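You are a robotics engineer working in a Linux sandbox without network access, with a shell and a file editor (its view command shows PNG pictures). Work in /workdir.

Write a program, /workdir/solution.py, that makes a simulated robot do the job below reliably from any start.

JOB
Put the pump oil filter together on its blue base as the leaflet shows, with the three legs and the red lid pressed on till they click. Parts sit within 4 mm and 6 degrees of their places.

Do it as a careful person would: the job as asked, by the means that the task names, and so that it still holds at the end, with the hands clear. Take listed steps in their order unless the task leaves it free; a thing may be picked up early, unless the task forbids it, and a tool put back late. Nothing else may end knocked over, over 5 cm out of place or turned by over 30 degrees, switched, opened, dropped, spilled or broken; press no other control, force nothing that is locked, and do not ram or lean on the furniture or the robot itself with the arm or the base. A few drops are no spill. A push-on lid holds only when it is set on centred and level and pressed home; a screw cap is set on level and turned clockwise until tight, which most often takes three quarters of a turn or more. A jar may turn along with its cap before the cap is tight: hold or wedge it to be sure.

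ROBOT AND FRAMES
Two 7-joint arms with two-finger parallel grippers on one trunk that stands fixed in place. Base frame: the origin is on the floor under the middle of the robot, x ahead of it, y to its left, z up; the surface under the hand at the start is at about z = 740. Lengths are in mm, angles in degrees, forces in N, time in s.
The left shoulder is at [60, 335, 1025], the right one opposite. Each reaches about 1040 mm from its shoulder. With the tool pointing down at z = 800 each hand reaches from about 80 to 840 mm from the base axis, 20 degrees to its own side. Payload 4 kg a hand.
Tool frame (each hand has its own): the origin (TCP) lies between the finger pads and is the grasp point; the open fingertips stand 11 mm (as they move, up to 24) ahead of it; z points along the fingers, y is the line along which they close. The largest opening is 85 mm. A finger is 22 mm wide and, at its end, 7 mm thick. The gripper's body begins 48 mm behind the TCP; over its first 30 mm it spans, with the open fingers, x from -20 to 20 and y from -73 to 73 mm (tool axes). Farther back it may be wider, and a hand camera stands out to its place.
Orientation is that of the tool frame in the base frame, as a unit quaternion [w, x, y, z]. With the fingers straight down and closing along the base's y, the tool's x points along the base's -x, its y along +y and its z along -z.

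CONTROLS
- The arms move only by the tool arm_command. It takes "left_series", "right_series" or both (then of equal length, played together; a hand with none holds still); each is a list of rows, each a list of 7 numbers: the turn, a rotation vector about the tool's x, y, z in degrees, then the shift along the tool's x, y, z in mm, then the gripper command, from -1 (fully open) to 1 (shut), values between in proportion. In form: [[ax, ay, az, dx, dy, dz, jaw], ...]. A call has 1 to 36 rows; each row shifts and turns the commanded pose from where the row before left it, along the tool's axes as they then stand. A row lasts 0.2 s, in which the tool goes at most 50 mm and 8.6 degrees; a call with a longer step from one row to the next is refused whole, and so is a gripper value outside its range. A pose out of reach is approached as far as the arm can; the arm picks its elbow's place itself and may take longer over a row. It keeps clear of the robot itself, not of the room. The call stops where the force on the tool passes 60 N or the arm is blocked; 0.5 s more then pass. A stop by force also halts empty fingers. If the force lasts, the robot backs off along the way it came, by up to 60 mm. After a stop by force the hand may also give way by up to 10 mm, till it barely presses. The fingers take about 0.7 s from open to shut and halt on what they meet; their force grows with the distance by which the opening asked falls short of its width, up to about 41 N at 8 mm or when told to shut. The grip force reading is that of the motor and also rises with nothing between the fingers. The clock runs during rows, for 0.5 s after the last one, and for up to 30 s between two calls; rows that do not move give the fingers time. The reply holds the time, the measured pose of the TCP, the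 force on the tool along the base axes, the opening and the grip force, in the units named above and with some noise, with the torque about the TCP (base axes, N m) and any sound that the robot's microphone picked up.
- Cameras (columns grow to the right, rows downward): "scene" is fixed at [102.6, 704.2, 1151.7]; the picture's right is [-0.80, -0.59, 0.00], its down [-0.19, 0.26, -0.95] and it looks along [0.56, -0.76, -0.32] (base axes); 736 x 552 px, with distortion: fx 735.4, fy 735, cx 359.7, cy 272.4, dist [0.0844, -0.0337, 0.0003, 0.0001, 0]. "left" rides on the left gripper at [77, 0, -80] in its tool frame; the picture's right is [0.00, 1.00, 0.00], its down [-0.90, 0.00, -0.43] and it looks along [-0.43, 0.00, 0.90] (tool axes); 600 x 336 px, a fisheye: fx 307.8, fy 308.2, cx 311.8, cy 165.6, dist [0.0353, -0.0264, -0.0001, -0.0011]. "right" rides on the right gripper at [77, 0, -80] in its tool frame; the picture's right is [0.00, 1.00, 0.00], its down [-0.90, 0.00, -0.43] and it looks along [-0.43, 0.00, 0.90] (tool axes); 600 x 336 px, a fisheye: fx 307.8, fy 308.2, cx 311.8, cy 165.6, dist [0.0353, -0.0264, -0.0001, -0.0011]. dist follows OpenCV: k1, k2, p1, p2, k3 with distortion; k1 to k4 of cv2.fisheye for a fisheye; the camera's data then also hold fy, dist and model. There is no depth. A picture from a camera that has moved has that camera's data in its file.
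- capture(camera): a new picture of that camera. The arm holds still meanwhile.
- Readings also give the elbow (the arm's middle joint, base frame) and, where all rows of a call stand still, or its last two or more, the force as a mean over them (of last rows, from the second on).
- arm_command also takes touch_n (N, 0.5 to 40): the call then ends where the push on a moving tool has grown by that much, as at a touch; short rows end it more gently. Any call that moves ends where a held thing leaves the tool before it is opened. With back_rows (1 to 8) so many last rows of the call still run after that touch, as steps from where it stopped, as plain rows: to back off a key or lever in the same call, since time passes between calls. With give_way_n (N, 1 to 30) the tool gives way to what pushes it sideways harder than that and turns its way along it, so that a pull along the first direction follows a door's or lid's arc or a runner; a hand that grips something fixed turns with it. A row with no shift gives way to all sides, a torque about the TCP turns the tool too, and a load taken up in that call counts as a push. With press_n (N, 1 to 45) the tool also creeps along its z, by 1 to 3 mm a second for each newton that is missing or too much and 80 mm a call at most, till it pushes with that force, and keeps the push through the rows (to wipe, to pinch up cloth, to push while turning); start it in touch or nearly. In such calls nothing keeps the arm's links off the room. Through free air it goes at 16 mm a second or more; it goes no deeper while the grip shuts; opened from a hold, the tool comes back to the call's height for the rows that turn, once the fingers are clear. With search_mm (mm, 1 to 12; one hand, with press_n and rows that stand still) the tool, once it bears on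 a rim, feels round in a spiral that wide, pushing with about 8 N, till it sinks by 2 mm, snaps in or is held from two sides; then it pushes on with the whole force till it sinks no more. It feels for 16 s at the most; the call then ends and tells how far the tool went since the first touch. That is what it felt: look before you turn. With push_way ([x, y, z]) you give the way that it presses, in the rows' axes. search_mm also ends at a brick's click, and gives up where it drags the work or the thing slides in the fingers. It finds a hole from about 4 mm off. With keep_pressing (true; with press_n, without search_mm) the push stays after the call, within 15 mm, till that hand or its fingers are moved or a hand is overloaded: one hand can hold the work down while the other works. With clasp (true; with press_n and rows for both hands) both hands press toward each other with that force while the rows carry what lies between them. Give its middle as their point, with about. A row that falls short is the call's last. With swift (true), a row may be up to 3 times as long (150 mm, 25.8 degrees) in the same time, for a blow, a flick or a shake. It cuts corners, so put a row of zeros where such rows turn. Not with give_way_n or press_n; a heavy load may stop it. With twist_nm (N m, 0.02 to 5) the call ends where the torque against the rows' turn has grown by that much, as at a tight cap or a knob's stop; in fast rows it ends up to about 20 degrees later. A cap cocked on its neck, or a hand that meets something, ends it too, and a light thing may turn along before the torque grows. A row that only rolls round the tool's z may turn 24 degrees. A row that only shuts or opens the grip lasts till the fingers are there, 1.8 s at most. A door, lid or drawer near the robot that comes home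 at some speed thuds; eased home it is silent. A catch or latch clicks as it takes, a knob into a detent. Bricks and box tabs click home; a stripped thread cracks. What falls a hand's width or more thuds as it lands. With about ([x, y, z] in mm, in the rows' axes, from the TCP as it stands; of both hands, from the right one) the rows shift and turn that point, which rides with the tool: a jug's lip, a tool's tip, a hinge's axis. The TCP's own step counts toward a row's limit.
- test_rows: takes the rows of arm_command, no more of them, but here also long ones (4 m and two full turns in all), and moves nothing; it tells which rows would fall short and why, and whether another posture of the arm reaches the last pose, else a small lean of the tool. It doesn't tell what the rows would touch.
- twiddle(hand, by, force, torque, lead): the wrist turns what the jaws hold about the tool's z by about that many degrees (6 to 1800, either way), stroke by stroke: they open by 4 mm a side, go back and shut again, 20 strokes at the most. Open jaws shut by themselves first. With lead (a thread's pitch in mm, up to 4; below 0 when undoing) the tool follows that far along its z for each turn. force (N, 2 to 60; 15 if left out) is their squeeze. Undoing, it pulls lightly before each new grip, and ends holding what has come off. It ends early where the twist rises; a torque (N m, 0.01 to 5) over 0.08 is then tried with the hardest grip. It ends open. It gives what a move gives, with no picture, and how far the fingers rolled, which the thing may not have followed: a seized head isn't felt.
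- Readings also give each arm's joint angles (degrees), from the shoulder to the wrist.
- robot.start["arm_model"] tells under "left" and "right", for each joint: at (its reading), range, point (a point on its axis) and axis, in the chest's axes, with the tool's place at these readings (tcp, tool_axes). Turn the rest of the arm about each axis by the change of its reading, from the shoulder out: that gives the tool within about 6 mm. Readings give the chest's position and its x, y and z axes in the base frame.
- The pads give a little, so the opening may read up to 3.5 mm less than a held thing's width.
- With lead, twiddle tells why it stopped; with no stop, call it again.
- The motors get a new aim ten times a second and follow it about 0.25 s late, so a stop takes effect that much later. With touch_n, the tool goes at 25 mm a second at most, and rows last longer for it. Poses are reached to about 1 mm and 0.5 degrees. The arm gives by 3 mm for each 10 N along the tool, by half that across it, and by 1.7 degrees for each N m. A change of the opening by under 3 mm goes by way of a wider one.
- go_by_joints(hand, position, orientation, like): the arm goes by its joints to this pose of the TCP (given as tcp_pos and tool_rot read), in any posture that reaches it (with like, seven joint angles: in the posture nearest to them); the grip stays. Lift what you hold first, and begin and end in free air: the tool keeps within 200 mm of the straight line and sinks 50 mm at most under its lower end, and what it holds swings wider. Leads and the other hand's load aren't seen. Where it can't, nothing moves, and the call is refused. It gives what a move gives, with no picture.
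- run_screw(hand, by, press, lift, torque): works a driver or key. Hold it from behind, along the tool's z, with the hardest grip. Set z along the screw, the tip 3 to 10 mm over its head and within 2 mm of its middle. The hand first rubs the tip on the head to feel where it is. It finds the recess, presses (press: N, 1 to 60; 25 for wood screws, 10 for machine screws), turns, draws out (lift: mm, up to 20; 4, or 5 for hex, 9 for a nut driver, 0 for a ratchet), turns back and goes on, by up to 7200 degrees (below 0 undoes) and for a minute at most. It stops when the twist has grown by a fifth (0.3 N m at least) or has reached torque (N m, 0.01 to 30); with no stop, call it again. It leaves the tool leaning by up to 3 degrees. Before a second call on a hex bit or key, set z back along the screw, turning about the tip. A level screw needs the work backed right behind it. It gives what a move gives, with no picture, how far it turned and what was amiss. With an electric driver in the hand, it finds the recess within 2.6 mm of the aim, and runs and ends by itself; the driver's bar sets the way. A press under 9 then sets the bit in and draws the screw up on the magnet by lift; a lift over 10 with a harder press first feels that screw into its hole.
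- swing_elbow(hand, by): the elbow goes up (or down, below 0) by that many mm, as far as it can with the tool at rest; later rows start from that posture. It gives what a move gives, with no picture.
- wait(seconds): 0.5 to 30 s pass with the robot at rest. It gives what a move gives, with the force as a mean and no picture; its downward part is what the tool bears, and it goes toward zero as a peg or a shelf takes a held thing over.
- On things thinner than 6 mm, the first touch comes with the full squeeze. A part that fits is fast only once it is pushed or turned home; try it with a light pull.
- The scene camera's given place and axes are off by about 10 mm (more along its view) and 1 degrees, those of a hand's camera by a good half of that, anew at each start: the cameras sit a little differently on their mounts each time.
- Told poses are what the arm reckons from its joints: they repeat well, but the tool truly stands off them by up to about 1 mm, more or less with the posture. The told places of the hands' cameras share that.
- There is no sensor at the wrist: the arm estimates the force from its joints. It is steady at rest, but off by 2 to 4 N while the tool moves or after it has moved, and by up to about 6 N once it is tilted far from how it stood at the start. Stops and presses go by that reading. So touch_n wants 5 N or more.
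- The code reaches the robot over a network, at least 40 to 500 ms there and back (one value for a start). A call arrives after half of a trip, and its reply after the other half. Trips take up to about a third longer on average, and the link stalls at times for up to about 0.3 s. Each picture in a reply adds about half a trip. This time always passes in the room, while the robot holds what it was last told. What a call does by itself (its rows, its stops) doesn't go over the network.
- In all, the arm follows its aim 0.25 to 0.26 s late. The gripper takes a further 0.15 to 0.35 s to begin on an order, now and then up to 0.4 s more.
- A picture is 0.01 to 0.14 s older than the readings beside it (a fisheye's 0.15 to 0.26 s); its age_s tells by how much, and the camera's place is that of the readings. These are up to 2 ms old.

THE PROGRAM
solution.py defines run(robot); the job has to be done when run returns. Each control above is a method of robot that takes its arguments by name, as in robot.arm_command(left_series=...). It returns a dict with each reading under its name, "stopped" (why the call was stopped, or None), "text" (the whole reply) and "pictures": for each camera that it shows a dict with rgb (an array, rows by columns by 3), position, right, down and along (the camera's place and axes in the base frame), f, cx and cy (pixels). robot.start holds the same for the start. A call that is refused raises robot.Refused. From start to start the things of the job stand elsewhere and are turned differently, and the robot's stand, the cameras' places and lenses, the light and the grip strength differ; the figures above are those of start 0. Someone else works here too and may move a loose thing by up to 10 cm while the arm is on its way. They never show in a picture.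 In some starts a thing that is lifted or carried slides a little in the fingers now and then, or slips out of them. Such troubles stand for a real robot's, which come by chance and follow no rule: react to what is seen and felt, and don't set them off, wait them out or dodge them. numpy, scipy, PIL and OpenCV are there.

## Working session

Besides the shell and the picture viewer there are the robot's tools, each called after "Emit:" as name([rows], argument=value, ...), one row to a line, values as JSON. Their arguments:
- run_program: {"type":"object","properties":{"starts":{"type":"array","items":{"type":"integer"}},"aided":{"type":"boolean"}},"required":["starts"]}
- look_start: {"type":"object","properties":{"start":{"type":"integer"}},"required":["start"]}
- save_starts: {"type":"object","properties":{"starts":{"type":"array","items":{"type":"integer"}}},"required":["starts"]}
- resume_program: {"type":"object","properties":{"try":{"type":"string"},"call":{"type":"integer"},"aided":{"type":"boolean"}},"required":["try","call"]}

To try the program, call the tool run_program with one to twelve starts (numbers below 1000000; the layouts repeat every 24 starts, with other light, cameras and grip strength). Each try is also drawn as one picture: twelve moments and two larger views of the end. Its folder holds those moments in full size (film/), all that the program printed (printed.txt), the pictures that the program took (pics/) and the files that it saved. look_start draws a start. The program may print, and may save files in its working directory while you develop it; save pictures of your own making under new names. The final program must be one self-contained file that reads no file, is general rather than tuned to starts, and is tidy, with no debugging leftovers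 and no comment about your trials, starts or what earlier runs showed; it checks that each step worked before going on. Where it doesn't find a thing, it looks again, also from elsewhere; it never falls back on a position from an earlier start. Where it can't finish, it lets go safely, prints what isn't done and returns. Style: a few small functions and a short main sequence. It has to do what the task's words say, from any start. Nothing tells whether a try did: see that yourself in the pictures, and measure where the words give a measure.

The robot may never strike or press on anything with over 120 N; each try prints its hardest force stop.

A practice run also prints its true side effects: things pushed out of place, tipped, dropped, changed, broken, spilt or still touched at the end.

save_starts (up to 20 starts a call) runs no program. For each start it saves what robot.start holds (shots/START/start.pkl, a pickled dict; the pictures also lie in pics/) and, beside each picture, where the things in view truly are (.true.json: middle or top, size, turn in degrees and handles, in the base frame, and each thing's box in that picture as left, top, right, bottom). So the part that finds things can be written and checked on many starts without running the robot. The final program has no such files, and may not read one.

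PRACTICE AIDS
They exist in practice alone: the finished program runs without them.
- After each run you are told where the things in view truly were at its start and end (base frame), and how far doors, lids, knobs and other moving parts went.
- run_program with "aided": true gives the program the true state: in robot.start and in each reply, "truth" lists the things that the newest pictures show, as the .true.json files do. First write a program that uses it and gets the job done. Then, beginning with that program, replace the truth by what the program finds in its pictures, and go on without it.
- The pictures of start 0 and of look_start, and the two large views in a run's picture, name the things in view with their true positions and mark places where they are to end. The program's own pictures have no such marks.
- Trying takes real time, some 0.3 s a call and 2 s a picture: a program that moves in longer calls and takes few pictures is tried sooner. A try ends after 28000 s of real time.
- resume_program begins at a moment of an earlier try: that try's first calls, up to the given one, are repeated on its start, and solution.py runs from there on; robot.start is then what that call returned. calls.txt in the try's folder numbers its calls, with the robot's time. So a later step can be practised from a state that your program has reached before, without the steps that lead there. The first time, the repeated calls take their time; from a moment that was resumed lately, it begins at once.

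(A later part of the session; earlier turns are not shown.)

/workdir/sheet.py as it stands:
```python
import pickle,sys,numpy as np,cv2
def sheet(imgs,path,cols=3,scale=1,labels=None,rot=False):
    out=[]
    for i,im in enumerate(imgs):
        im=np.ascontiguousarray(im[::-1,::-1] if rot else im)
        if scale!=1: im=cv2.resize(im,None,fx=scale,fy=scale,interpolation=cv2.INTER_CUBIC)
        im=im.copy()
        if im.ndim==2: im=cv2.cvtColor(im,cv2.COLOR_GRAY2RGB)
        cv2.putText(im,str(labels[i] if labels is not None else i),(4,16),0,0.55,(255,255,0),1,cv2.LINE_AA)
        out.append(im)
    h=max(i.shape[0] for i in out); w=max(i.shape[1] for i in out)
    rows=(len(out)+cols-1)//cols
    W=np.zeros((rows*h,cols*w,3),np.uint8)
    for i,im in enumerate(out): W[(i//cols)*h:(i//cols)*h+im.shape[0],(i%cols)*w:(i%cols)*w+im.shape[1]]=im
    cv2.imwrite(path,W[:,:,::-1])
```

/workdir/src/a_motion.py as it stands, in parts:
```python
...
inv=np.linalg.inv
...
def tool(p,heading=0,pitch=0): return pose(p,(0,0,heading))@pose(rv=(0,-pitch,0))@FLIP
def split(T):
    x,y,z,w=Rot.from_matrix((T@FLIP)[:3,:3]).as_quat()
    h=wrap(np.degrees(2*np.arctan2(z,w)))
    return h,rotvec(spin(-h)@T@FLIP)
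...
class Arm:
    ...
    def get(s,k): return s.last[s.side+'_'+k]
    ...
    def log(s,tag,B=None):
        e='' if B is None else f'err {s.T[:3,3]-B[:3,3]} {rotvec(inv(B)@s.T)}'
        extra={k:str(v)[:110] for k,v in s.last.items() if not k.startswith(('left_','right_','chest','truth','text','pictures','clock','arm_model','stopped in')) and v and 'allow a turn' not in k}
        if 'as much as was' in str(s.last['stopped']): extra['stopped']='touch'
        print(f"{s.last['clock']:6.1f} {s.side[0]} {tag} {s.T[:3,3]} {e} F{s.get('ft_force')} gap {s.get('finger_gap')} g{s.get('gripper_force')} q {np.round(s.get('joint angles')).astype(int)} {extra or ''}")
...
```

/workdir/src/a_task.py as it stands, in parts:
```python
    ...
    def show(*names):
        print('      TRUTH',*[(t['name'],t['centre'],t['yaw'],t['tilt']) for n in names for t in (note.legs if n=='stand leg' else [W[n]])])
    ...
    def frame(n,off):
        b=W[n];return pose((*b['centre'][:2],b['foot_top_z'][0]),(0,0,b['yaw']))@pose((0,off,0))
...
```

View /workdir/tmp/a.png

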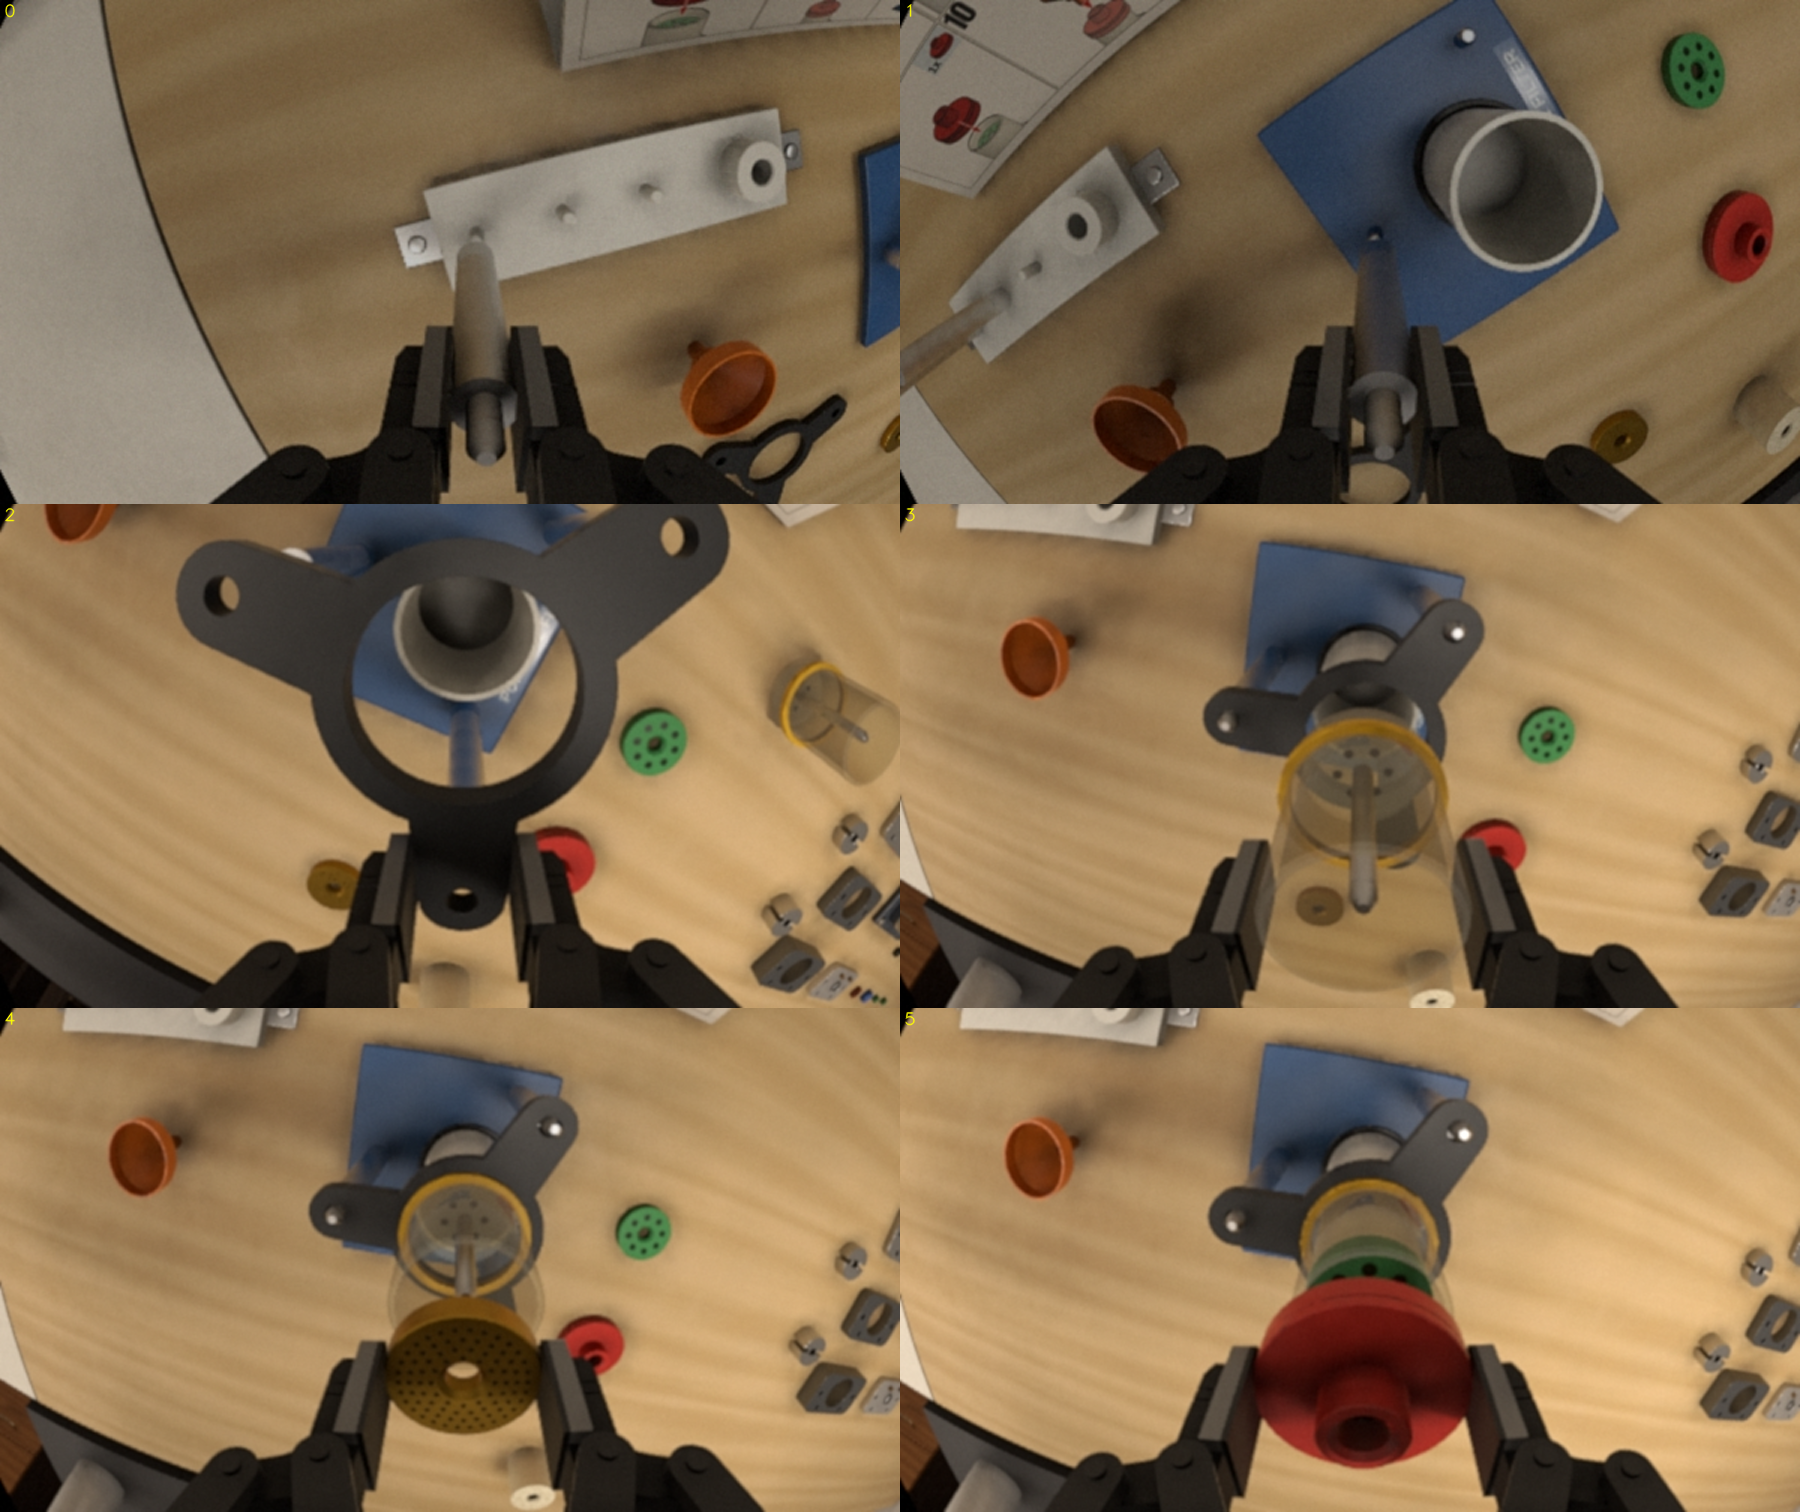

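```bash
cd /workdir/src; cat > geo.py <<'E'
import cv2
import numpy as np
from numpy.linalg import inv, norm
from scipy import ndimage
from scipy.spatial.transform import Rotation

TABLE = 740.0


# ---------------------------------------------------------------- poses

def pose(p=(0, 0, 0), turn=(0, 0, 0)):
    """4 x 4 pose from a place and a rotation vector in degrees."""
    T = np.eye(4)
    T[:3, :3] = cv2.Rodrigues(np.radians(np.array(turn, float)))[0]
    T[:3, 3] = p
    return T


def turn_of(T):
    return Rotation.from_matrix(T[:3, :3]).as_rotvec(degrees=True)


def at(T, points):
    return np.asarray(points) @ T[:3, :3].T + T[:3, 3]


def up(height):
    return pose((0, 0, height))


def spin(angle):
    return pose(turn=(0, 0, angle))


def tip_over(angle):
    return pose(turn=(0, angle, 0))


def wrap(angle):
    return (angle + 180) % 360 - 180


def angle_between(a, b):
    return np.degrees(np.arctan2(norm(np.cross(a, b)), a @ b))


def circle(radius, start=0, end=360, count=48):
    a = np.radians(np.linspace(start, end, count, endpoint=end - start < 360))
    return radius * np.c_[np.cos(a), np.sin(a)]


def lifted(xy, z):
    return np.c_[xy, np.broadcast_to(z, len(xy))]


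FLIP = pose(turn=(180, 0, 0))
E
cat > shapes.py <<'E'


# ---------------------------------------------------------------- the kit

def raster(*outlines):
    """Test for lying well inside the outlines (even-odd rule)."""
    image = np.zeros((1024, 1024), np.uint8)
    cv2.fillPoly(image, [np.round(o * 4 + 512).astype(np.int32) for o in outlines], 1)
    image = cv2.erode(image, np.ones((5, 5))) > 0
    return lambda a, b: image[tuple(np.clip(c * 4 + 512.5, 0, 1023).astype(int) for c in (b, a))]


def strokes(starts, ends, spacing=3.0):
    """Evenly spread points on straight lines, and the lines' directions there."""
    length = norm(ends - starts, axis=1)
    total = np.cumsum(length)
    s = np.arange(spacing / 2, total[-1], spacing)
    i = np.searchsorted(total, s)
    way = (ends - starts)[i] / length[i, None]
    return ends[i] - (total[i] - s)[:, None] * way, way


class Lathe:
    """Turned piece: a profile of (radius, height) corners, from the foot outward and up."""

    def __init__(self, *profile, centre=(0, 0), clear=False):
        self.profile, self.centre, self.clear = np.array(profile, float), np.array([*centre, 0.0]), clear
        self.filled = raster(np.r_[self.profile, self.profile[::-1] * (-1, 1)] if profile[0][0] == 0 else self.profile)
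        rings = [(circle(r, count=int(10 + 1.6 * r)), r, z) for r, z in profile if r]
        self.points = np.vstack([lifted(c, z) for c, r, z in rings]) + self.centre
        self.ways = np.vstack([lifted(c[:, ::-1] * (-1, 1) / r, 0) for c, r, z in rings])

    def holds(self, P):
        return self.filled(np.hypot(P[..., 0] - self.centre[0], P[..., 1] - self.centre[1]), P[..., 2])

    def edges(self, eye):
        e, lines = eye - self.centre, []
        for (r0, z0), (r1, z1) in zip(self.profile, self.profile[1:]):
            c = (r0 + (r1 - r0) / max(z1 - z0, 1e-3) * (e[2] - z0)) / (np.hypot(*e[:2]) + 1e-6)
            if z1 > z0 + 3 and abs(c) < 1:
                for a in np.arctan2(e[1], e[0]) + np.arccos(c) * np.array([-1, 1]):
                    lines.append([(r * np.cos(a), r * np.sin(a), z) for r, z in ((r0, z0), (r1, z1))])
        if not lines:
            return self.points, self.ways
        points, ways = strokes(*(np.array(lines) + self.centre).transpose(1, 0, 2))
        return np.r_[self.points, points], np.r_[self.ways, ways]


class Plate:
    """Flat piece: an outline, and any holes, drawn up from the foot."""
    clear = False

    def __init__(self, height, *outlines):
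        self.height, self.filled = height, raster(*outlines)
        corners = [lifted(o, z) for o in outlines for z in (0, height)]
        self.points, self.ways = strokes(np.vstack(corners), np.vstack([np.roll(c, -1, 0) for c in corners]))

    def holds(self, P):
        return self.filled(P[..., 0], P[..., 1]) & (abs(P[..., 2] - self.height / 2) < self.height / 2 - 0.3)

    def edges(self, eye):
        return self.points, self.ways


def box(x0, x1, y0, y1):
    return np.array([(x0, y0), (x1, y0), (x1, y1), (x0, y1)], float)


PIN_ANGLES = (-25, 90, 205)
PINS = [at(spin(a), (62, 0, 0))[:2] for a in PIN_ANGLES]
RACK_PINS = [(0, -45), (0, 0), (0, 45)]
SOCKET = (0, -100)


def shapes(d):
    def arms():
        out = []
        for a, b in zip(PIN_ANGLES, (*PIN_ANGLES[1:], PIN_ANGLES[0] + 360)):
            half = d['arm_half']
            arm = circle(d['arm_r'], -88, 88, 15) + (62, 0)
            out += [at(spin(a), lifted(arm, 0))[:, :2], circle(d['br_out'], a + half, b - half, 16)]
        return np.vstack(out)
    def disc(r, h, hole, ch):
        return [Lathe((hole, 0), (r, 0), (r, h), (ch, h), (hole, h - ch + hole))]
    return dict(
        base=[Plate(d['base_h'], box(-d['base_x'], d['base_x'], d['base_y0'], d['base_y1'])),
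              Lathe((d['ring_o'], d['base_h']), (d['ring_o'], d['ring_h']), (d['ring_i'], d['ring_h']), (d['ring_i'], d['base_h'])),
              *[Lathe((0, d['base_h']), (d['pin_r'], d['base_h']), (d['pin_r'], d['pin_z']), (d['pin_t'], 27), (0, 27), centre=p) for p in PINS]],
        rack=[Plate(d['rack_h'], box(d['rack_x0'], d['rack_x1'], d['rack_y0'], d['rack_y1'])),
              Lathe((d['sock_r'], d['rack_h']), (d['sock_r'], d['sock_h']), (d['sock_i'], d['sock_h']), (d['sock_i'], d['rack_h']), centre=(d['sock_x'], d['sock_y']))],
        bracket=[Plate(d['br_h'], arms(), circle(d['br_in']), *[circle(d['br_hole'], count=12) + p for p in PINS])],
        beaker=[Lathe((0, 0), (d['bk_r0'], 0), (d['bk_r'], d['bk_h']), (d['bk_i'], d['bk_h']), (d['bk_i0'], d['bk_f']), (0, d['bk_f']))],
        leg=[Lathe((0, 0), (d['leg_r0'], 0), (d['leg_r'], d['leg_s']), (d['tip_r'], d['leg_s']), (d['tip_r'], d['tip_z']), (d['tip_t'], 122), (0, 122))],
        cup=[Lathe((0, 0), (d['cup_r'], 0), (d['cup_r'], d['cup_h']), (0, d['cup_h']), clear=True),
             Lathe((d['col_i'], d['col_0']), (d['col_r'], d['col_0']), (d['col_r'], d['col_1']), (d['col_i'], d['col_1'])),
             Lathe((0, 4), (d['rod_r'], 4), (d['rod_r'], d['rod_z']), (0, d['rod_z'] + 4))],
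        strainer=disc(d['st_r'], d['st_h'], d['st_i'], d['st_c']),
        cartridge=disc(d['ca_r'], d['ca_h'], d['ca_i'], d['ca_c']),
        spreader=disc(d['sp_r'], d['sp_h'], d['sp_i'], d['sp_c']),
        lid=[Lathe((d['lid_i'], 9), (26.5, 9), (26.5, 0), (d['lid_r'], 0), (d['lid_r'], d['lid_h']), (d['neck_r'], d['lid_h']), (d['neck_r'], d['neck_h']), (d['lid_c'], d['neck_h']), (d['lid_i'], d['neck_h'] - 2))],
        funnel=[Lathe((3.5, 0), (d['fu_r0'], 0), (d['fu_r1'], d['fu_z1']), (d['fu_r2'], d['fu_z1']), (d['fu_r3'], d['fu_z3']), (d['fu_r'], d['fu_z4']), (d['fu_r'], d['fu_h']), (d['fu_i'], d['fu_h']), (d['fu_i'], d['fu_z4']), (3.5, d['fu_z5']))])


DIMS = dict(base_h=11, base_x=75, base_y0=-53, base_y1=82, ring_o=33.5, ring_i=29.5, ring_h=15, pin_r=4, pin_z=25, pin_t=2.5,
            rack_h=12, rack_x0=-30, rack_x1=30, rack_y0=-125, rack_y1=65, sock_r=15, sock_i=6.5, sock_h=32, sock_x=0, sock_y=-100,
            arm_half=23, arm_r=12.5, br_out=36, br_in=27, br_h=9, br_hole=4.6,
            bk_r0=27.5, bk_r=27.5, bk_h=78, bk_i=25, bk_i0=25, bk_f=3, leg_r0=8, leg_r=8, leg_s=106, tip_r=4, tip_z=120, tip_t=2.5,
            cup_r=26.4, cup_h=86, col_i=26.4, col_r=30, col_0=23, col_1=27, rod_r=4, rod_z=75,
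            st_r=22, st_h=10, st_i=5, st_c=7, ca_r=22, ca_h=52, ca_i=4.8, ca_c=6.5, sp_r=22, sp_h=10, sp_i=5, sp_c=7,
            lid_r=30, lid_h=13, neck_r=12.2, neck_h=28, lid_i=6.6, lid_c=8.6,
            fu_r0=4.5, fu_r1=5, fu_z1=19, fu_r2=9, fu_r3=9, fu_z3=23, fu_r=28, fu_z4=44, fu_h=56, fu_i=26.4, fu_z5=23)
SHAPES = shapes(DIMS)
E
cat > see.py <<'E'


# ---------------------------------------------------------------- seeing

def fingertip(gap):
    """How far the fingertips stand ahead of the TCP."""
    return np.interp(gap, (0, 28, 44, 60, 85), (24.3, 23.8, 22, 19, 11))


class View:
    """One picture of a hand's camera, in a log colour space whose origin is the table's wood."""

    def __init__(self, picture, tool, gap, mount):
        self.picture, self.tool, self.gap, self.mount = picture, tool, gap, mount
        light = np.log(cv2.GaussianBlur(picture['rgb'].astype(np.float32), (0, 0), 0.7) + 20)
        self.colour = light @ np.float32([[1 / 3, 1, 0.5], [1 / 3, -1, 0.5], [1 / 3, 0, -1]])
        self.size = np.array(light.shape[1::-1])
        gx, gy = (cv2.Sobel(self.colour, -1, *d, scale=1 / 8) for d in ((1, 0), (0, 1)))
        self.tensor = np.dstack([(a * b).sum(2) for a, b in ((gx, gx), (gx, gy), (gy, gy))])
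        self.open = self.unhidden()

    @property
    def camera(self):
        return self.tool @ self.mount

    def project(self, P):
        """Pixels of points that are given in the camera's frame."""
        p = self.picture
        r = np.hypot(P[..., 0], P[..., 1]) + 1e-9
        t = np.minimum(np.arctan2(r, P[..., 2]), 1.4)
        bent = t * np.polyval([*p['dist'][::-1], 1], t * t) / r
        return P[..., :2] * bent[..., None] * (p['f'], p['fy']) + (p['cx'], p['cy'])

    def unhidden(self):
        """Mask of the pixels that the hand's own fingers leave free."""
        mask = np.zeros(self.size[::-1], np.uint8)
        mask[3:-3, 3:-3] = 1
        links = [[(x, out, back) for x in (-wide, wide) for out in outs for back in backs] for wide, outs, backs in (
            (11.5, (0, 8), (-0.5, 38)), (12, (6, 14.5), (6, 44)), (15, (4, 30), (38, 56)), (20, (-5, 45), (50, 70)))]
        for side in (-1, 1):
            for link in links:
                P = np.array(link) * (1, side, -1) + (0, side * self.gap / 2, fingertip(self.gap))
                pixels = self.project(at(inv(self.mount), (P[:, None] + P) / 2))
                cv2.fillConvexPoly(mask, cv2.convexHull(np.round(pixels.reshape(-1, 2)).astype(np.int32)), 0)
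        return cv2.erode(mask, np.ones((5, 5))).astype(np.float32)

    def sample(self, image, pixels, how=cv2.INTER_LINEAR):
        flat = pixels.reshape(-1, pixels.shape[-2], 2).astype(np.float32)
        return cv2.remap(image, flat, None, how).reshape(*pixels.shape[:-1], *image.shape[2:])

    def outline(self, name, T, others=()):
        """Points and directions, in the part's frame, of those edges that this view would show."""
        eye = at(inv(T), self.camera[:3, 3])
        points, ways = map(np.vstack, zip(*[piece.edges(eye) for piece in SHAPES[name]]))
        sight = (eye - points) / norm(eye - points, axis=1)[:, None]
        rays = points[:, None] + np.r_[0.6, 1:30:1.5, 30:200:3][:, None] * sight[:, None]
        shown = np.ones(len(points), bool)
        for other, O in [(name, T), *others]:
            local = at(inv(O) @ T, rays)
            for piece in SHAPES[other]:
                if not piece.clear:
                    shown &= ~piece.holds(local).any(1)
        return points[shown], ways[shown]

    def trace(self, T, points, ways):
        """Pixels of edge points and the edges' normals there, for one pose or a stack of them."""
        C = inv(self.camera) @ T
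        R = np.swapaxes(C[..., :3, :3], -1, -2)
        P = points @ R + C[..., None, :3, 3]
        pixels = self.project(P)
        along = self.project(P + 0.1 * ways @ R) - pixels
        return pixels, along[..., ::-1] * (-1, 1) / (norm(along, axis=-1, keepdims=True) + 1e-9)

    def contrast(self, pixels, normals, blur=0):
        """From 0 to 1: how clearly the picture has an edge of that direction at those pixels."""
        a, b, c = np.moveaxis(self.sample(cv2.GaussianBlur(self.tensor, (0, 0), blur) if blur else self.tensor, pixels), -1, 0)
        x, y = normals[..., 0], normals[..., 1]
        across = a * x * x + 2 * b * x * y + c * y * y
        return np.maximum(2 * across - a - c, 0) / (a + c + 0.02 ** 2)

    def nearest_edges(self, pixels, normals, reach):
        """Signed distances to the picture's edges along the normals, and weights for them."""
        s = np.arange(-2 * reach - 1, 2 * reach + 1.01, 0.5)
        profile = self.sample(self.colour, pixels[:, None] + s[:, None] * normals[:, None], cv2.INTER_CUBIC)
        slope = norm(profile[:, 2:] - profile[:, :-2], axis=2)
        before, here, after = slope[:, :-2], slope[:, 1:-1], slope[:, 2:]
        clear = here ** 2 / (here ** 2 + 0.04 ** 2) * (here >= before) * (here > after)
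        best = np.arange(len(pixels)), (clear * here ** 0.3 * np.exp(-0.5 * (s[2:-2] / reach) ** 2)).argmax(1)
        shift = s[2:-2] + 0.25 * np.clip((before - after) / (before - 2 * here + after - 1e-9), -2, 2)
        return shift[best], clear[best] * self.sample(self.open, pixels[None])[0]


ON_TABLE = (30, 30, 0.01, 0.01, 0.01, 30)
FREE = (20, 20, 20, 10, 10, 10)


def refine(name, T, views, slack, others=(), reaches=(3, 2, 2, 1.5, 1, 1), mount_slack=None):
    """Fit a part's pose to the edges in the views; slack is the doubt about it along and about its own axes.

    With mount_slack, the camera's place on the hand is fitted along with it."""
    mount, start = views[0].mount, views[0].mount.copy()
    slack = np.r_[slack, mount_slack or ()]
    x = np.zeros(len(slack))

    def apply(x):
        if mount_slack:
            mount[:] = start @ pose(x[6:9], x[9:])
        return T @ pose(x[:3], x[3:6])

    for turn, reach in enumerate(reaches):
        if turn % 3 == 0:
            outlines = [v.outline(name, apply(x), others) for v in views]
        H, g = np.diag(slack ** -2.0), -x / slack ** 2
        for view, (points, ways) in zip(views, outlines):
            pixels, normals = view.trace(apply(x), points, ways)
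            miss, weight = view.nearest_edges(pixels, normals, reach)
            weight /= (1 + (miss / reach) ** 2) ** 2
            J = np.array([((view.trace(apply(x + d), points, ways)[0] - pixels) * normals).sum(1) / 0.01
                          for d in np.eye(len(x)) * 0.01])
            H, g = H + J * weight @ J.T, g + J @ (weight * miss)
        x = x + np.linalg.solve(H, g)
    return apply(x)


def match(name, poses, views, others=(), blur=0):
    """For poses near each other: the share of the part's outline that the views bear out."""
    total, count = 0, 10
    for view in views:
        pixels, normals = view.trace(poses, *view.outline(name, poses[len(poses) // 2], others))
        shown = view.sample(view.open, pixels)
        total, count = total + (shown * view.contrast(pixels, normals, blur)).sum(1), count + shown.sum(1)
    return total / count
E
cd ..; cat > dev.py <<'E'
import pickle,glob,json,time,sys
src=''.join(open(f'/workdir/src/{n}.py').read() for n in ('geo','shapes','see'))
exec(src)
from sheet import sheet
np.set_printoptions(precision=2,suppress=True,linewidth=200)
NAMES={'filter base':'base','catch beaker':'beaker','cup bracket':'bracket','filter cup':'cup','brass strainer':'strainer','paper cartridge':'cartridge','spreader disc':'spreader','filter lid':'lid','oil funnel':'funnel','stand leg':'leg'}
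NOM=pose((77,0,-80))@tip_over(-25.45)@spin(90)
def told(pic):
    T=pose(pic['position']);T[:3,:3]=Rotation.from_matrix(np.array([pic['right'],pic['down'],pic['along']]).T).as_matrix();return T
def tpose(t):
    n=NAMES[t['name']];T=pose((*t['centre'][:2],t['foot_top_z'][0]),(0,0,t['yaw'] if n in('base','bracket') else 0))
    return T@pose((0,{'base':-14.5,'bracket':-17.9}.get(n,0),0))
def load(d,mounts=None):
    S=pickle.load(open(d+'/shots.pkl','rb'));M=mounts or {h:NOM.copy() for h in('left','right')};V=[]
    for s in S:
        if s['pic']['rgb'].shape[0]!=336: continue
        h=s['hand'];T=told(s['pic'])@inv(NOM);T[:3,3]=s['last'][h+'_tcp_pos']
        v=View(s['pic'],T,s['last'][h+'_finger_gap'],M[h]);v.tag=s['tag'];v.hand=h
        v.truth=[(NAMES[t['name']],tpose(t),t['tilt']) for t in s['truth'] or [] if t['name'] in NAMES];V.append(v)
    return V,M
def draw(v,things,scale=2,mask=True,occl=True):
    im=cv2.resize(v.picture['rgb'],None,fx=scale,fy=scale,interpolation=cv2.INTER_CUBIC)
    for i,(n,T) in enumerate(things):
        px,_=v.trace(T,*v.outline(n,T,things[:i]+things[i+1:] if occl else ()))
        for p,o in zip(px,v.sample(v.open,px[None])[0] if len(px) else []):
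            if o>.5: cv2.circle(im,tuple(np.round(((p+.5)*scale-.5)*16).astype(int)),12,(255,0,255),-1,cv2.LINE_AA,4)
    if mask:
        c,_=cv2.findContours(cv2.resize(v.open,None,fx=scale,fy=scale).round().astype(np.uint8),cv2.RETR_LIST,cv2.CHAIN_APPROX_NONE);cv2.drawContours(im,c,-1,(0,255,255),1)
    return im
def crop(v,things,centre,half=70,scale=4):
    im=draw(v,things,scale,False);p=(v.project(at(inv(v.camera),centre))*scale).astype(int);h=half*scale
    im=cv2.copyMakeBorder(im,h,h,h,h,0);p=np.clip(p,0,v.size*scale)
    return im[p[1]:p[1]+2*h,p[0]:p[0]+2*h]
def things(v): return [(n,T) for n,T,t in v.truth if t<5]
E
cat > t1.py <<'E'
from dev import *
# mount calibration against truth poses, for development only
out={}
for d in sorted(glob.glob('runs/00[89]*')):
    V,M=load(d)
    for h in M:
        vs=[v for v in V if v.hand==h and v.tag.split()[-1] in('over','pre','after')][:14]
        x=np.zeros(6)
        for reach in(8,8,6,6,4,4,3,2,2,1.5,1,1):
            H=np.diag([.01]*3+[1]*3)*1.;g=-H@x
            for v in vs:
                for n,T in things(v):
                    if n not in('base','bracket','lid','spreader','strainer') or T[2,3]>741: continue
                    M[h][:]=NOM@pose(x[:3],x[3:]);P,W=v.outline(n,T)
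                    px,nm=v.trace(T,P,W);miss,w=v.nearest_edges(px,nm,reach);w/=(1+(miss/reach)**2)**2
                    J=[]
                    for e in np.eye(6)*.01:
                        M[h][:]=NOM@pose((x+e)[:3],(x+e)[3:]);J.append(((v.trace(T,P,W)[0]-px)*nm).sum(1)/.01)
                    J=np.array(J);H=H+J*w@J.T;g=g+J@(w*miss)
            x=x+np.linalg.solve(H,g)
        M[h][:]=NOM@pose(x[:3],x[3:]);print(d,h,len(vs),x,flush=True)
    out[d]=M
pickle.dump(out,open('tmp/mounts.pkl','wb'))
E
time python t1.py
```

```text
runs/008_start0 left 14 [-4.14 -0.29 -0.1  -0.04 -0.25  0.05]
runs/008_start0 right 11 [-3.93  2.25 12.25 -0.02  1.   -0.33]
runs/008_start1 left 12 [-0.31  0.9  -6.04 -0.2   0.33  0.04]
runs/008_start1 right 9 [ 1.75 -2.11 -0.26 -0.11  0.21  0.21]
runs/009_start11 left 14 [ 1.78  0.08 -2.1  -0.09 -0.41  0.16]
runs/009_start11 right 6 [ -0.65  -5.96 -10.03   0.24   0.04   0.07]
runs/009_start12 left 7 [ 4.7   0.09 -8.55 -0.32  0.18  0.03]
runs/009_start12 right 2 [ 4.16 -0.5  -4.47  0.56  0.12  0.6 ]
runs/009_start13 left 9 [ 2.26 -0.41 -2.05  0.13  0.09  0.02]
runs/009_start13 right 2 [ 4.2  -1.04 -3.69 -0.45 -0.34 -0.08]
runs/009_start16 left 10 [-2.65 -1.66  4.48  0.24 -0.33 -0.45]
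runs/009_start16 right 14 [-0.19 -7.63 -7.2  -0.79  0.4  -0.21]
runs/009_start19 left 8 [-0.46  6.88 -6.63  0.5   0.04  0.31]
runs/009_start19 right 14 [-4.75  5.67 -3.5   0.22  0.54  0.05]
runs/009_start20 left 12 [ 2.77  2.63 -3.92 -0.14 -0.23  0.2 ]
runs/009_start20 right 14 [-2.62 -3.39 -2.51 -0.25 -0.34 -0.62]
runs/009_start21 left 14 [ 2.65 -2.43  2.59  0.46 -0.55 -0.06]
runs/009_start21 right 8 [-0.86 -7.67  5.96  0.09 -0.08 -0.23]
runs/009_start22 left 10 [-4.29  3.03  9.77 -0.33  0.51 -0.64]
runs/009_start22 right 14 [-2.43  0.11  5.33 -0.03  0.48 -0.46]
runs/009_start3 left 10 [10.02 -2.17 -4.11 -0.2   0.28  0.74]
runs/009_start3 right 5 [ 0.5   3.48  8.02 -0.37 -0.11 -0.48]
runs/009_start4 left 12 [-2.78 -7.04  2.18 -0.21  0.11  0.46]
runs/009_start4 right 14 [ 0.43  1.48  6.31  0.3   0.46 -0.17]
runs/009_start5 left 5 [-1.71 -2.77  0.09 -0.62 -0.4   0.38]
runs/009_start5 right 2 [  3.39   5.73 -14.98  -0.48   0.37   0.29]
runs/009_start7 left 14 [ 5.01  4.82 11.88 -0.06 -0.08 -0.43]
runs/009_start7 right 8 [-4.07 -3.13 -5.22 -0.57  0.21  0.81]
real	0m48.887s
user	0m48.170s
sys	0m0.827s
```

```bash
cd /workdir; cat > t2.py <<'E'
from dev import *
MS=pickle.load(open('tmp/mounts.pkl','rb'))
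d='runs/009_start20';V,M=load(d,MS[d])
g=lambda t,k=0:[v for v in V if v.tag==t][k]
vs=[g('stand leg pre',0),g('stand leg hover',0),g('cup bracket pre'),g('filter cup pre'),g('oil funnel pre'),g('filter lid hover')]
ims=[]
for v in vs:
    th=things(v)+[('rack',pose((731,135,740)))]
    ims.append(draw(v,th,1.5))
sheet(ims,'tmp/a.png',2)
E
python t2.py
```

```text
(no output)
```

View /workdir/tmp/a.png

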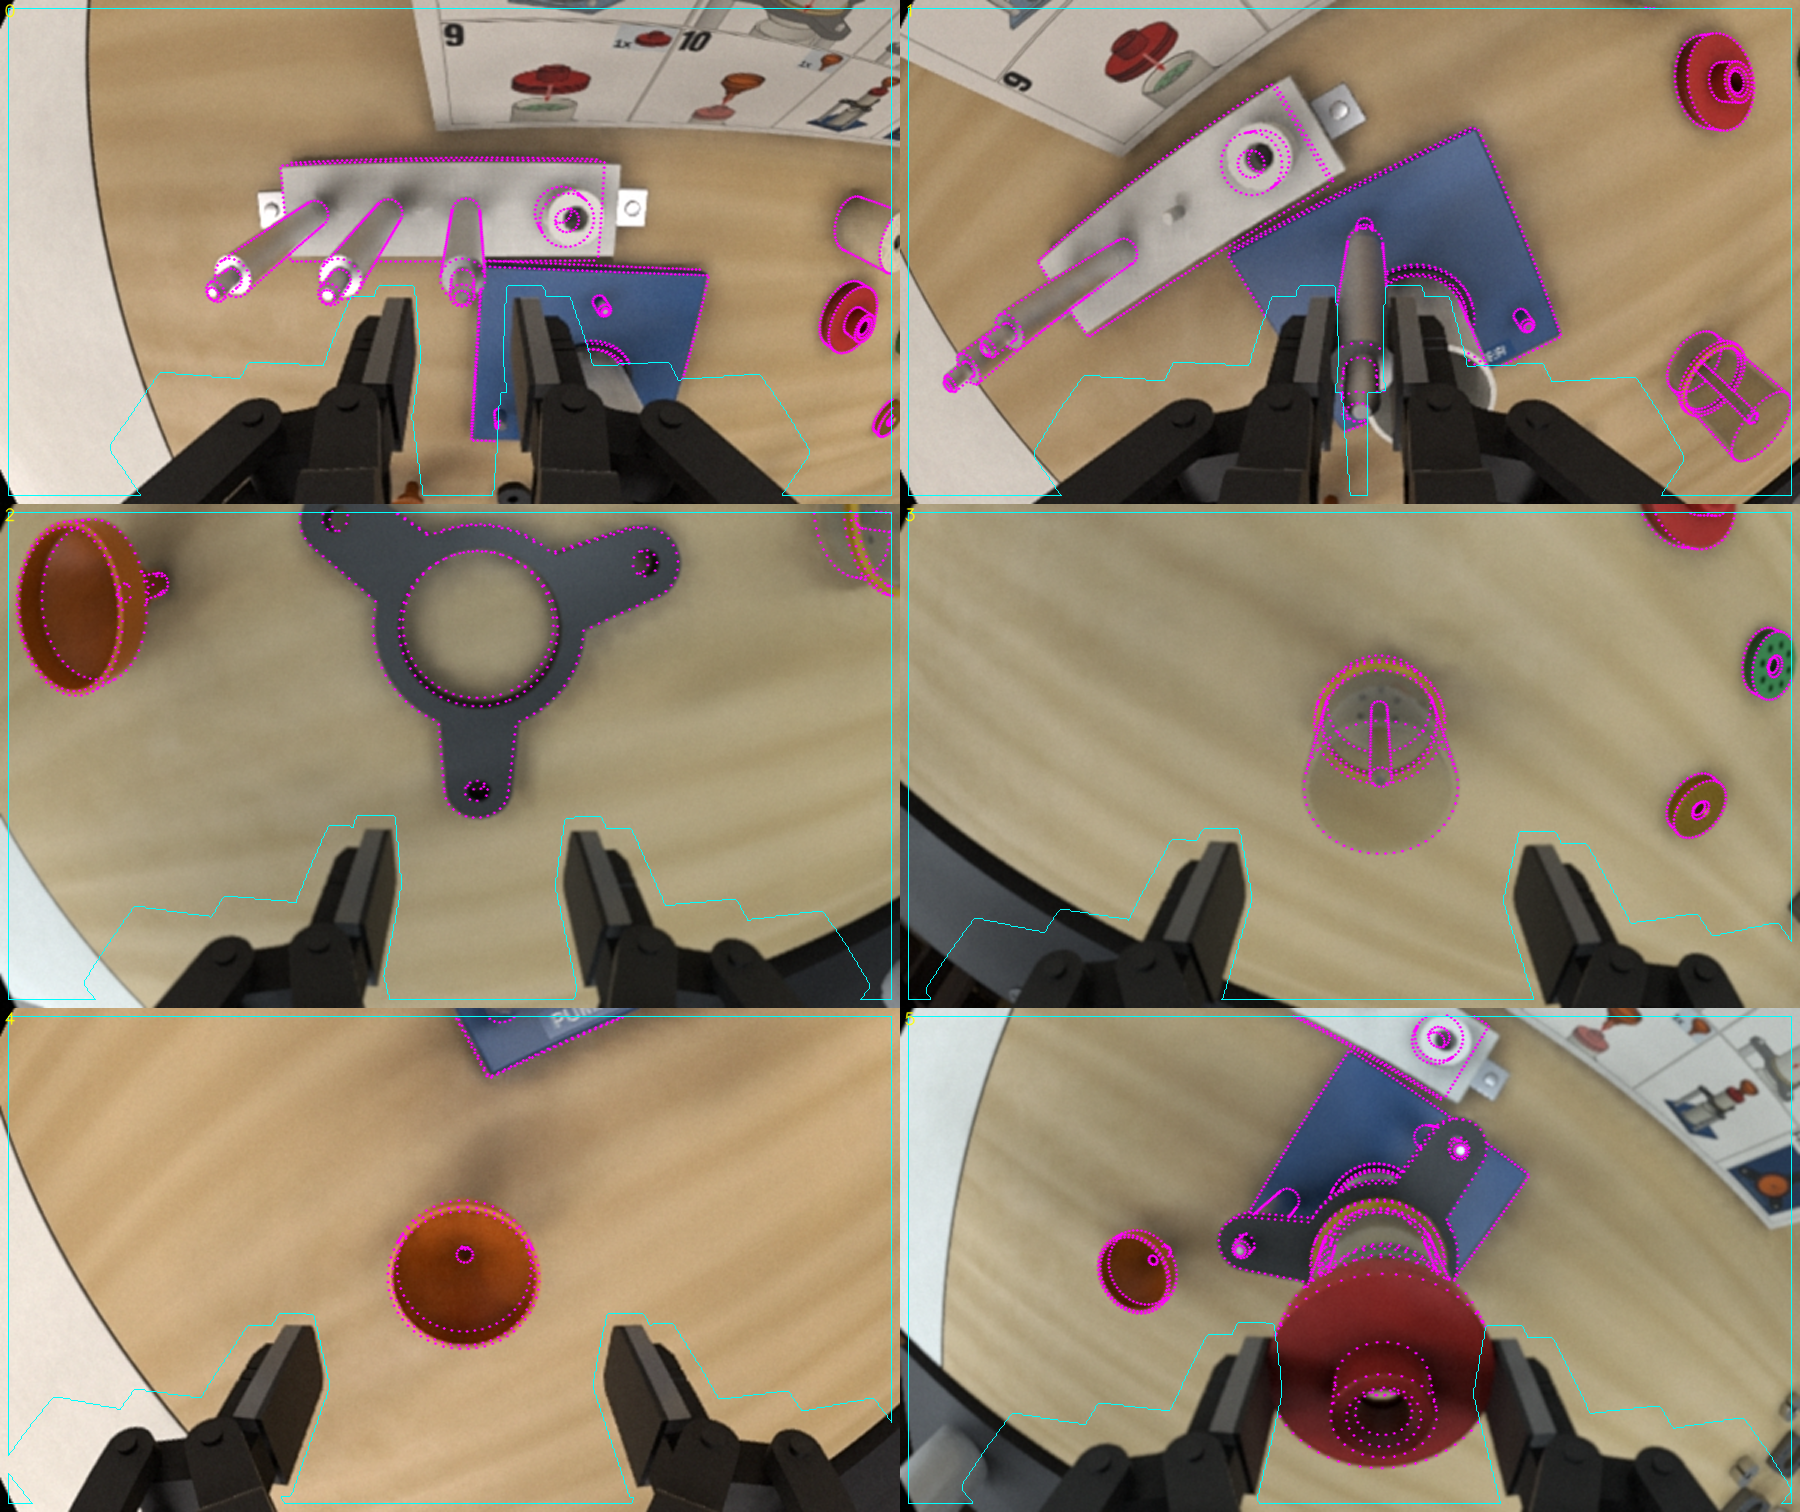

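```bash
cd /workdir; cat > t3.py <<'E'
from dev import *
import dev
MS=pickle.load(open('tmp/mounts.pkl','rb'))
PRE=dict(base=('base_','ring_','pin_'),rack=('rack_','sock_'),bracket=('arm_','br_'),beaker=('bk_',),leg=('leg_','tip_'),cup=('cup_','col_','rod_'),strainer=('st_',),cartridge=('ca_',),spreader=('sp_',),lid=('lid_','neck_'),funnel=('fu_',))
DIMS.update(rack_x0=-28,rack_x1=28,rack_y0=-133,sock_y=-102,sock_r=16)
data={n:[] for n in PRE}
rng=np.random.default_rng(0)
for d in ['runs/009_start%d'%k for k in(4,7,11,16,19,20,21,22)]:
    V,M=load(d,MS[d]);legs=[T for n,T,t in V[1].truth if n=='leg']
    rack=pose((*np.mean([T[:2,3] for T in legs],0),740)) if len(legs)==3 else None
    for v in V:
        if v.tag.split()[-1] not in('pre','at','after','lift'): continue
        th=things(v)+([('rack',rack)] if rack is not None else [])
        for i,(n,T) in enumerate(th):
            if v.tag.endswith('lift') and T[2,3]>760 and norm(T[:2,3]-v.tool[:2,3])<70: continue
            c=at(inv(v.camera),at(T,(0,0,20)));p=v.project(c)
            if norm(c)<(260 if n in('base','rack') else 215) and 40<p[0]<560 and 30<p[1]<280 and (T[2,3]<760 or n=='lid'): data[n].append([v,T,[o for o in th[:i]+th[i+1:] if norm(o[1][:2,3]-T[:2,3])<150]])
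for n in sys.argv[1:]:
    D=[data[n][i] for i in rng.permutation(len(data[n]))[:28]];print(n,len(data[n]))
    def val():
        SHAPES.update(shapes(DIMS));s=0;c=0
        for v,T,o in D:
            px,nm=v.trace(T,*v.outline(n,T,o if n in('base','rack') else ()))
            g=norm(v.sample(v.colour,(px+.5*nm)[None],cv2.INTER_CUBIC)-v.sample(v.colour,(px-.5*nm)[None],cv2.INTER_CUBIC),axis=-1)[0];w=v.sample(v.open,px[None])[0]
            s+=(w*np.sqrt(g)).sum();c+=w.sum()
        return s/c
    for it in range(2):
        SHAPES.update(shapes(DIMS))
        if n!='rack':
            for e in D: e[1]=refine(n,e[1],[e[0]],(.7,.7,.01,.01,.01,.5),e[2],reaches=(1.5,1,1))
        for k in DIMS:
            if not k.startswith(PRE[n]): continue
            x0=DIMS[k];offs=np.array([-3,-2,-1,-.5,0,.5,1,2,3])*(1 if it==0 else .35);ys=[]
            for o in offs: DIMS[k]=x0+o;ys.append(val() if DIMS[k]>1 or x0<1 else 0)
            ys=np.array(ys);i=np.clip(ys.argmax(),1,7);a=np.polyfit(offs[i-1:i+2],ys[i-1:i+2],2);o=np.clip(-a[1]/2/a[0],offs[i-1],offs[i+1]) if a[0]<0 else offs[ys.argmax()]
            ok=0<ys.argmax()<8
            DIMS[k]=round(x0+o*ok,2)
            if it: print('  ',k,DIMS[k],'' if ok else '?',round(np.ptp(ys)*1000,1),end=';')
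    print(flush=True)
E
(python t3.py base bracket beaker leg strainer > tmp/o1 2>&1 &  python t3.py rack cup cartridge spreader lid funnel > tmp/o2 2>&1; wait); cat tmp/o1 tmp/o2
```

```text
Still running in the background as job /tmp/bash_jobs.1000/4ad2fc42d6f2 (pid 2181).bash:  2186 Killed                     python t3.py rack cup cartridge spreader lid funnel > tmp/o2 2>&1
```

```bash
cd /workdir; cat /tmp/bash_jobs.1000/4ad2fc42d6f2/rc; cat tmp/o1 tmp/o2; free -m; ps aux | grep t3.py | head
```

```text
0
base 31
   base_h 9.97  7.5;   base_x 74.76  22.9;   base_y0 -52.43  15.5;   base_y1 81.97  10.1;   ring_o 32.89  16.4;   ring_i 28.23  18.3;   ring_h 14.32  2.9;   pin_r 3.04  11.7;   pin_z 26.92  1.1;   pin_t 3.01  7.4;
bracket 16
   arm_half 23.59  7.4;   arm_r 12.91  39.3;   br_out 36.0  35.8;   br_in 27.99  86.6;   br_h 8.92  35.6;   br_hole 4.79  29.7;
beaker 20
   bk_r0 27.73  33.0;   bk_r 27.71  63.1;   bk_h 78.38  35.2;   bk_i 25.03  66.5;   bk_i0 25.3  13.6;   bk_f 3.48  3.3;
leg 88
   leg_r0 7.95  37.5;   leg_r 7.97  64.4;   leg_s 105.56  11.7;   tip_r 3.95  39.6;   tip_z 119.61  3.5;   tip_t 1.98  313.0;
strainer 17
   st_r 21.95  83.2;   st_h 9.98  31.2;   st_i 5.12  17.0;   st_c 6.92  35.3;
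               total        used        free      shared  buff/cache   available
Mem:            3984         269        3804          13          68        3714
Swap:              0           0           0
agent     2318  0.0  0.0   4320  2652 ?        S    14:20   0:00 grep t3.py
```

```bash
cd /workdir; sed -i 's/            if norm(c)<(260/            if n in sys.argv[1:] and len(data[n])<40 and norm(c)<(260/' t3.py; sed -i 's/\[:28\]/[:20]/' t3.py; export OMP_NUM_THREADS=1 OPENBLAS_NUM_THREADS=1; (timeout 550 python t3.py rack cup cartridge > tmp/o1 2>&1 & timeout 550 python t3.py spreader lid funnel > tmp/o2 2>&1; wait); cat tmp/o1 tmp/o2
```

```text
rack 40
   rack_h 12.62  16.2;   rack_x0 -28.01  23.6;   rack_x1 27.74  50.1;   rack_y0 -134.39  6.3;   rack_y1 65.39  6.4;   sock_r 14.22  6.3;   sock_i 4.89  4.7;   sock_h 32.65  3.2;   sock_x 1.1  378.0;   sock_y -102.89  8.0;
cup 10
   cup_r 26.98  20.2;   cup_h 85.85  6.4;   col_i 26.12  17.8;   col_r 30.31  22.4;   col_0 22.73  3.5;   col_1 26.37  4.4;   rod_r 3.94  19.6;   rod_z 75.87  1.3;
cartridge 18
   ca_r 22.22  90.8;   ca_h 52.44  25.1;   ca_i 4.75  35.7;   ca_c 6.52  20.1;
spreader 21
   sp_r 21.92  85.0;   sp_h 10.11  27.6;   sp_i 4.94  28.4;   sp_c 6.95  39.1;
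lid 40
   lid_r 29.86  74.7;   lid_h 12.79  17.8;   neck_r 11.84  30.3;   neck_h 28.19  18.6;   lid_i 6.44  23.9;   lid_c 8.57  18.6;
funnel 23
   fu_r0 4.74  4.1;   fu_r1 5.75 ? 1.1;   fu_z1 19.63  0.8;   fu_r2 10.38  1.6;   fu_r3 9.53  1.3;   fu_z3 23.05  3.0;   fu_r 28.11  48.9;   fu_z4 45.38  10.5;   fu_h 56.0  27.4;   fu_i 26.41  87.7;   fu_z5 20.94  1.7;
```

```bash
cd /workdir; python - <<'E'
s=open('src/shapes.py').read()
i=s.index('DIMS = dict')
s=s[:i]+'''DIMS = dict(base_h=10.2, base_x=74.8, base_y0=-52.6, base_y1=82.1, ring_o=32.9, ring_i=28.3, ring_h=14.5, pin_r=3, pin_z=26, pin_t=3,
            rack_h=12.3, rack_x0=-28, rack_x1=28, rack_y0=-134.5, rack_y1=65.3, sock_r=15, sock_i=6.5, sock_h=32.5, sock_x=0, sock_y=-103,
            arm_half=23.5, arm_r=13, br_out=36, br_in=28, br_h=9, br_hole=4.8,
            bk_r0=27.7, bk_r=27.7, bk_h=78.3, bk_i=25, bk_i0=25, bk_f=3.5, leg_r0=8, leg_r=8, leg_s=105.8, tip_r=4, tip_z=119.6, tip_t=2,
            cup_r=27, cup_h=86, col_i=26.5, col_r=30.2, col_0=23, col_1=26.5, rod_r=4, rod_z=76,
            st_r=22, st_h=10, st_i=5, st_c=7, ca_r=22.2, ca_h=52.3, ca_i=4.8, ca_c=6.5, sp_r=22, sp_h=10, sp_i=5, sp_c=7,
            lid_r=29.9, lid_h=13, neck_r=12, neck_h=28, lid_i=6.5, lid_c=8.6,
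            fu_r0=4.7, fu_r1=5.5, fu_z1=19.6, fu_r2=10, fu_r3=10, fu_z3=23, fu_r=28.1, fu_z4=45.4, fu_h=56, fu_i=26.4, fu_z5=21)
SHAPES = shapes(DIMS)
'''
open('src/shapes.py','w').write(s)
s=open('src/see.py').read()
s=s.replace("(11.5, (0, 8), (-0.5, 38)), (12, (6, 14.5), (6, 44)), (15, (4, 30), (38, 56)), (20, (-5, 45), (50, 70)))]","(11, (0, 7.5), (0, 38)), (8, (6, 14), (6, 44)), (14, (4, 30), (44, 56)), (19, (-1, 38), (54, 70)))]")
s=s.replace("cv2.erode(mask, np.ones((5, 5)))","cv2.erode(mask, np.ones((3, 3)))")
open('src/see.py','w').write(s)
E
cat > t2.py <<'E'
from dev import *
MS=pickle.load(open('tmp/mounts.pkl','rb'))
d='runs/009_start16';V,M=load(d,MS[d])
g=lambda t,k=0:[v for v in V if v.tag==t][k]
ims=[];rack=pose((731,185,740))
def add(v,n,T=None,c=(0,0,20),half=45,scale=5,fit=True):
    if T is None: T=min([T for m,T in things(v) if m==n],key=lambda T:norm(T[:2,3]-v.tool[:2,3]))
    if fit: T=refine(n,T,[v],(1,1,.5,.01,.01,.5))
    ims.append(crop(v,[],at(T,c),half,scale));ims.append(crop(v,[(n,T)],at(T,c),half,scale))
add(g('stand leg at',0),'rack',rack,(0,-103,20),fit=False)
add(g('stand leg hover',0),'rack',rack,(0,-103,20),fit=False)
add(g('stand leg hover',0),'funnel',c=(0,0,28))
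add(g('cup bracket at',0),'funnel',c=(0,0,28))
add(g('filter cup at'),'cup',c=(0,0,40),half=112,scale=2)
add(g('stand leg lift',2),'leg',c=(0,0,70),half=112,scale=2)
sheet(ims,'tmp/a.png',4)
sheet([draw(g(t),[],1) for t in('over','catch beaker lift','stand leg lift','cup bracket lift')],'tmp/b.png',2)
E
python t2.py
```

```text
(no output)
```

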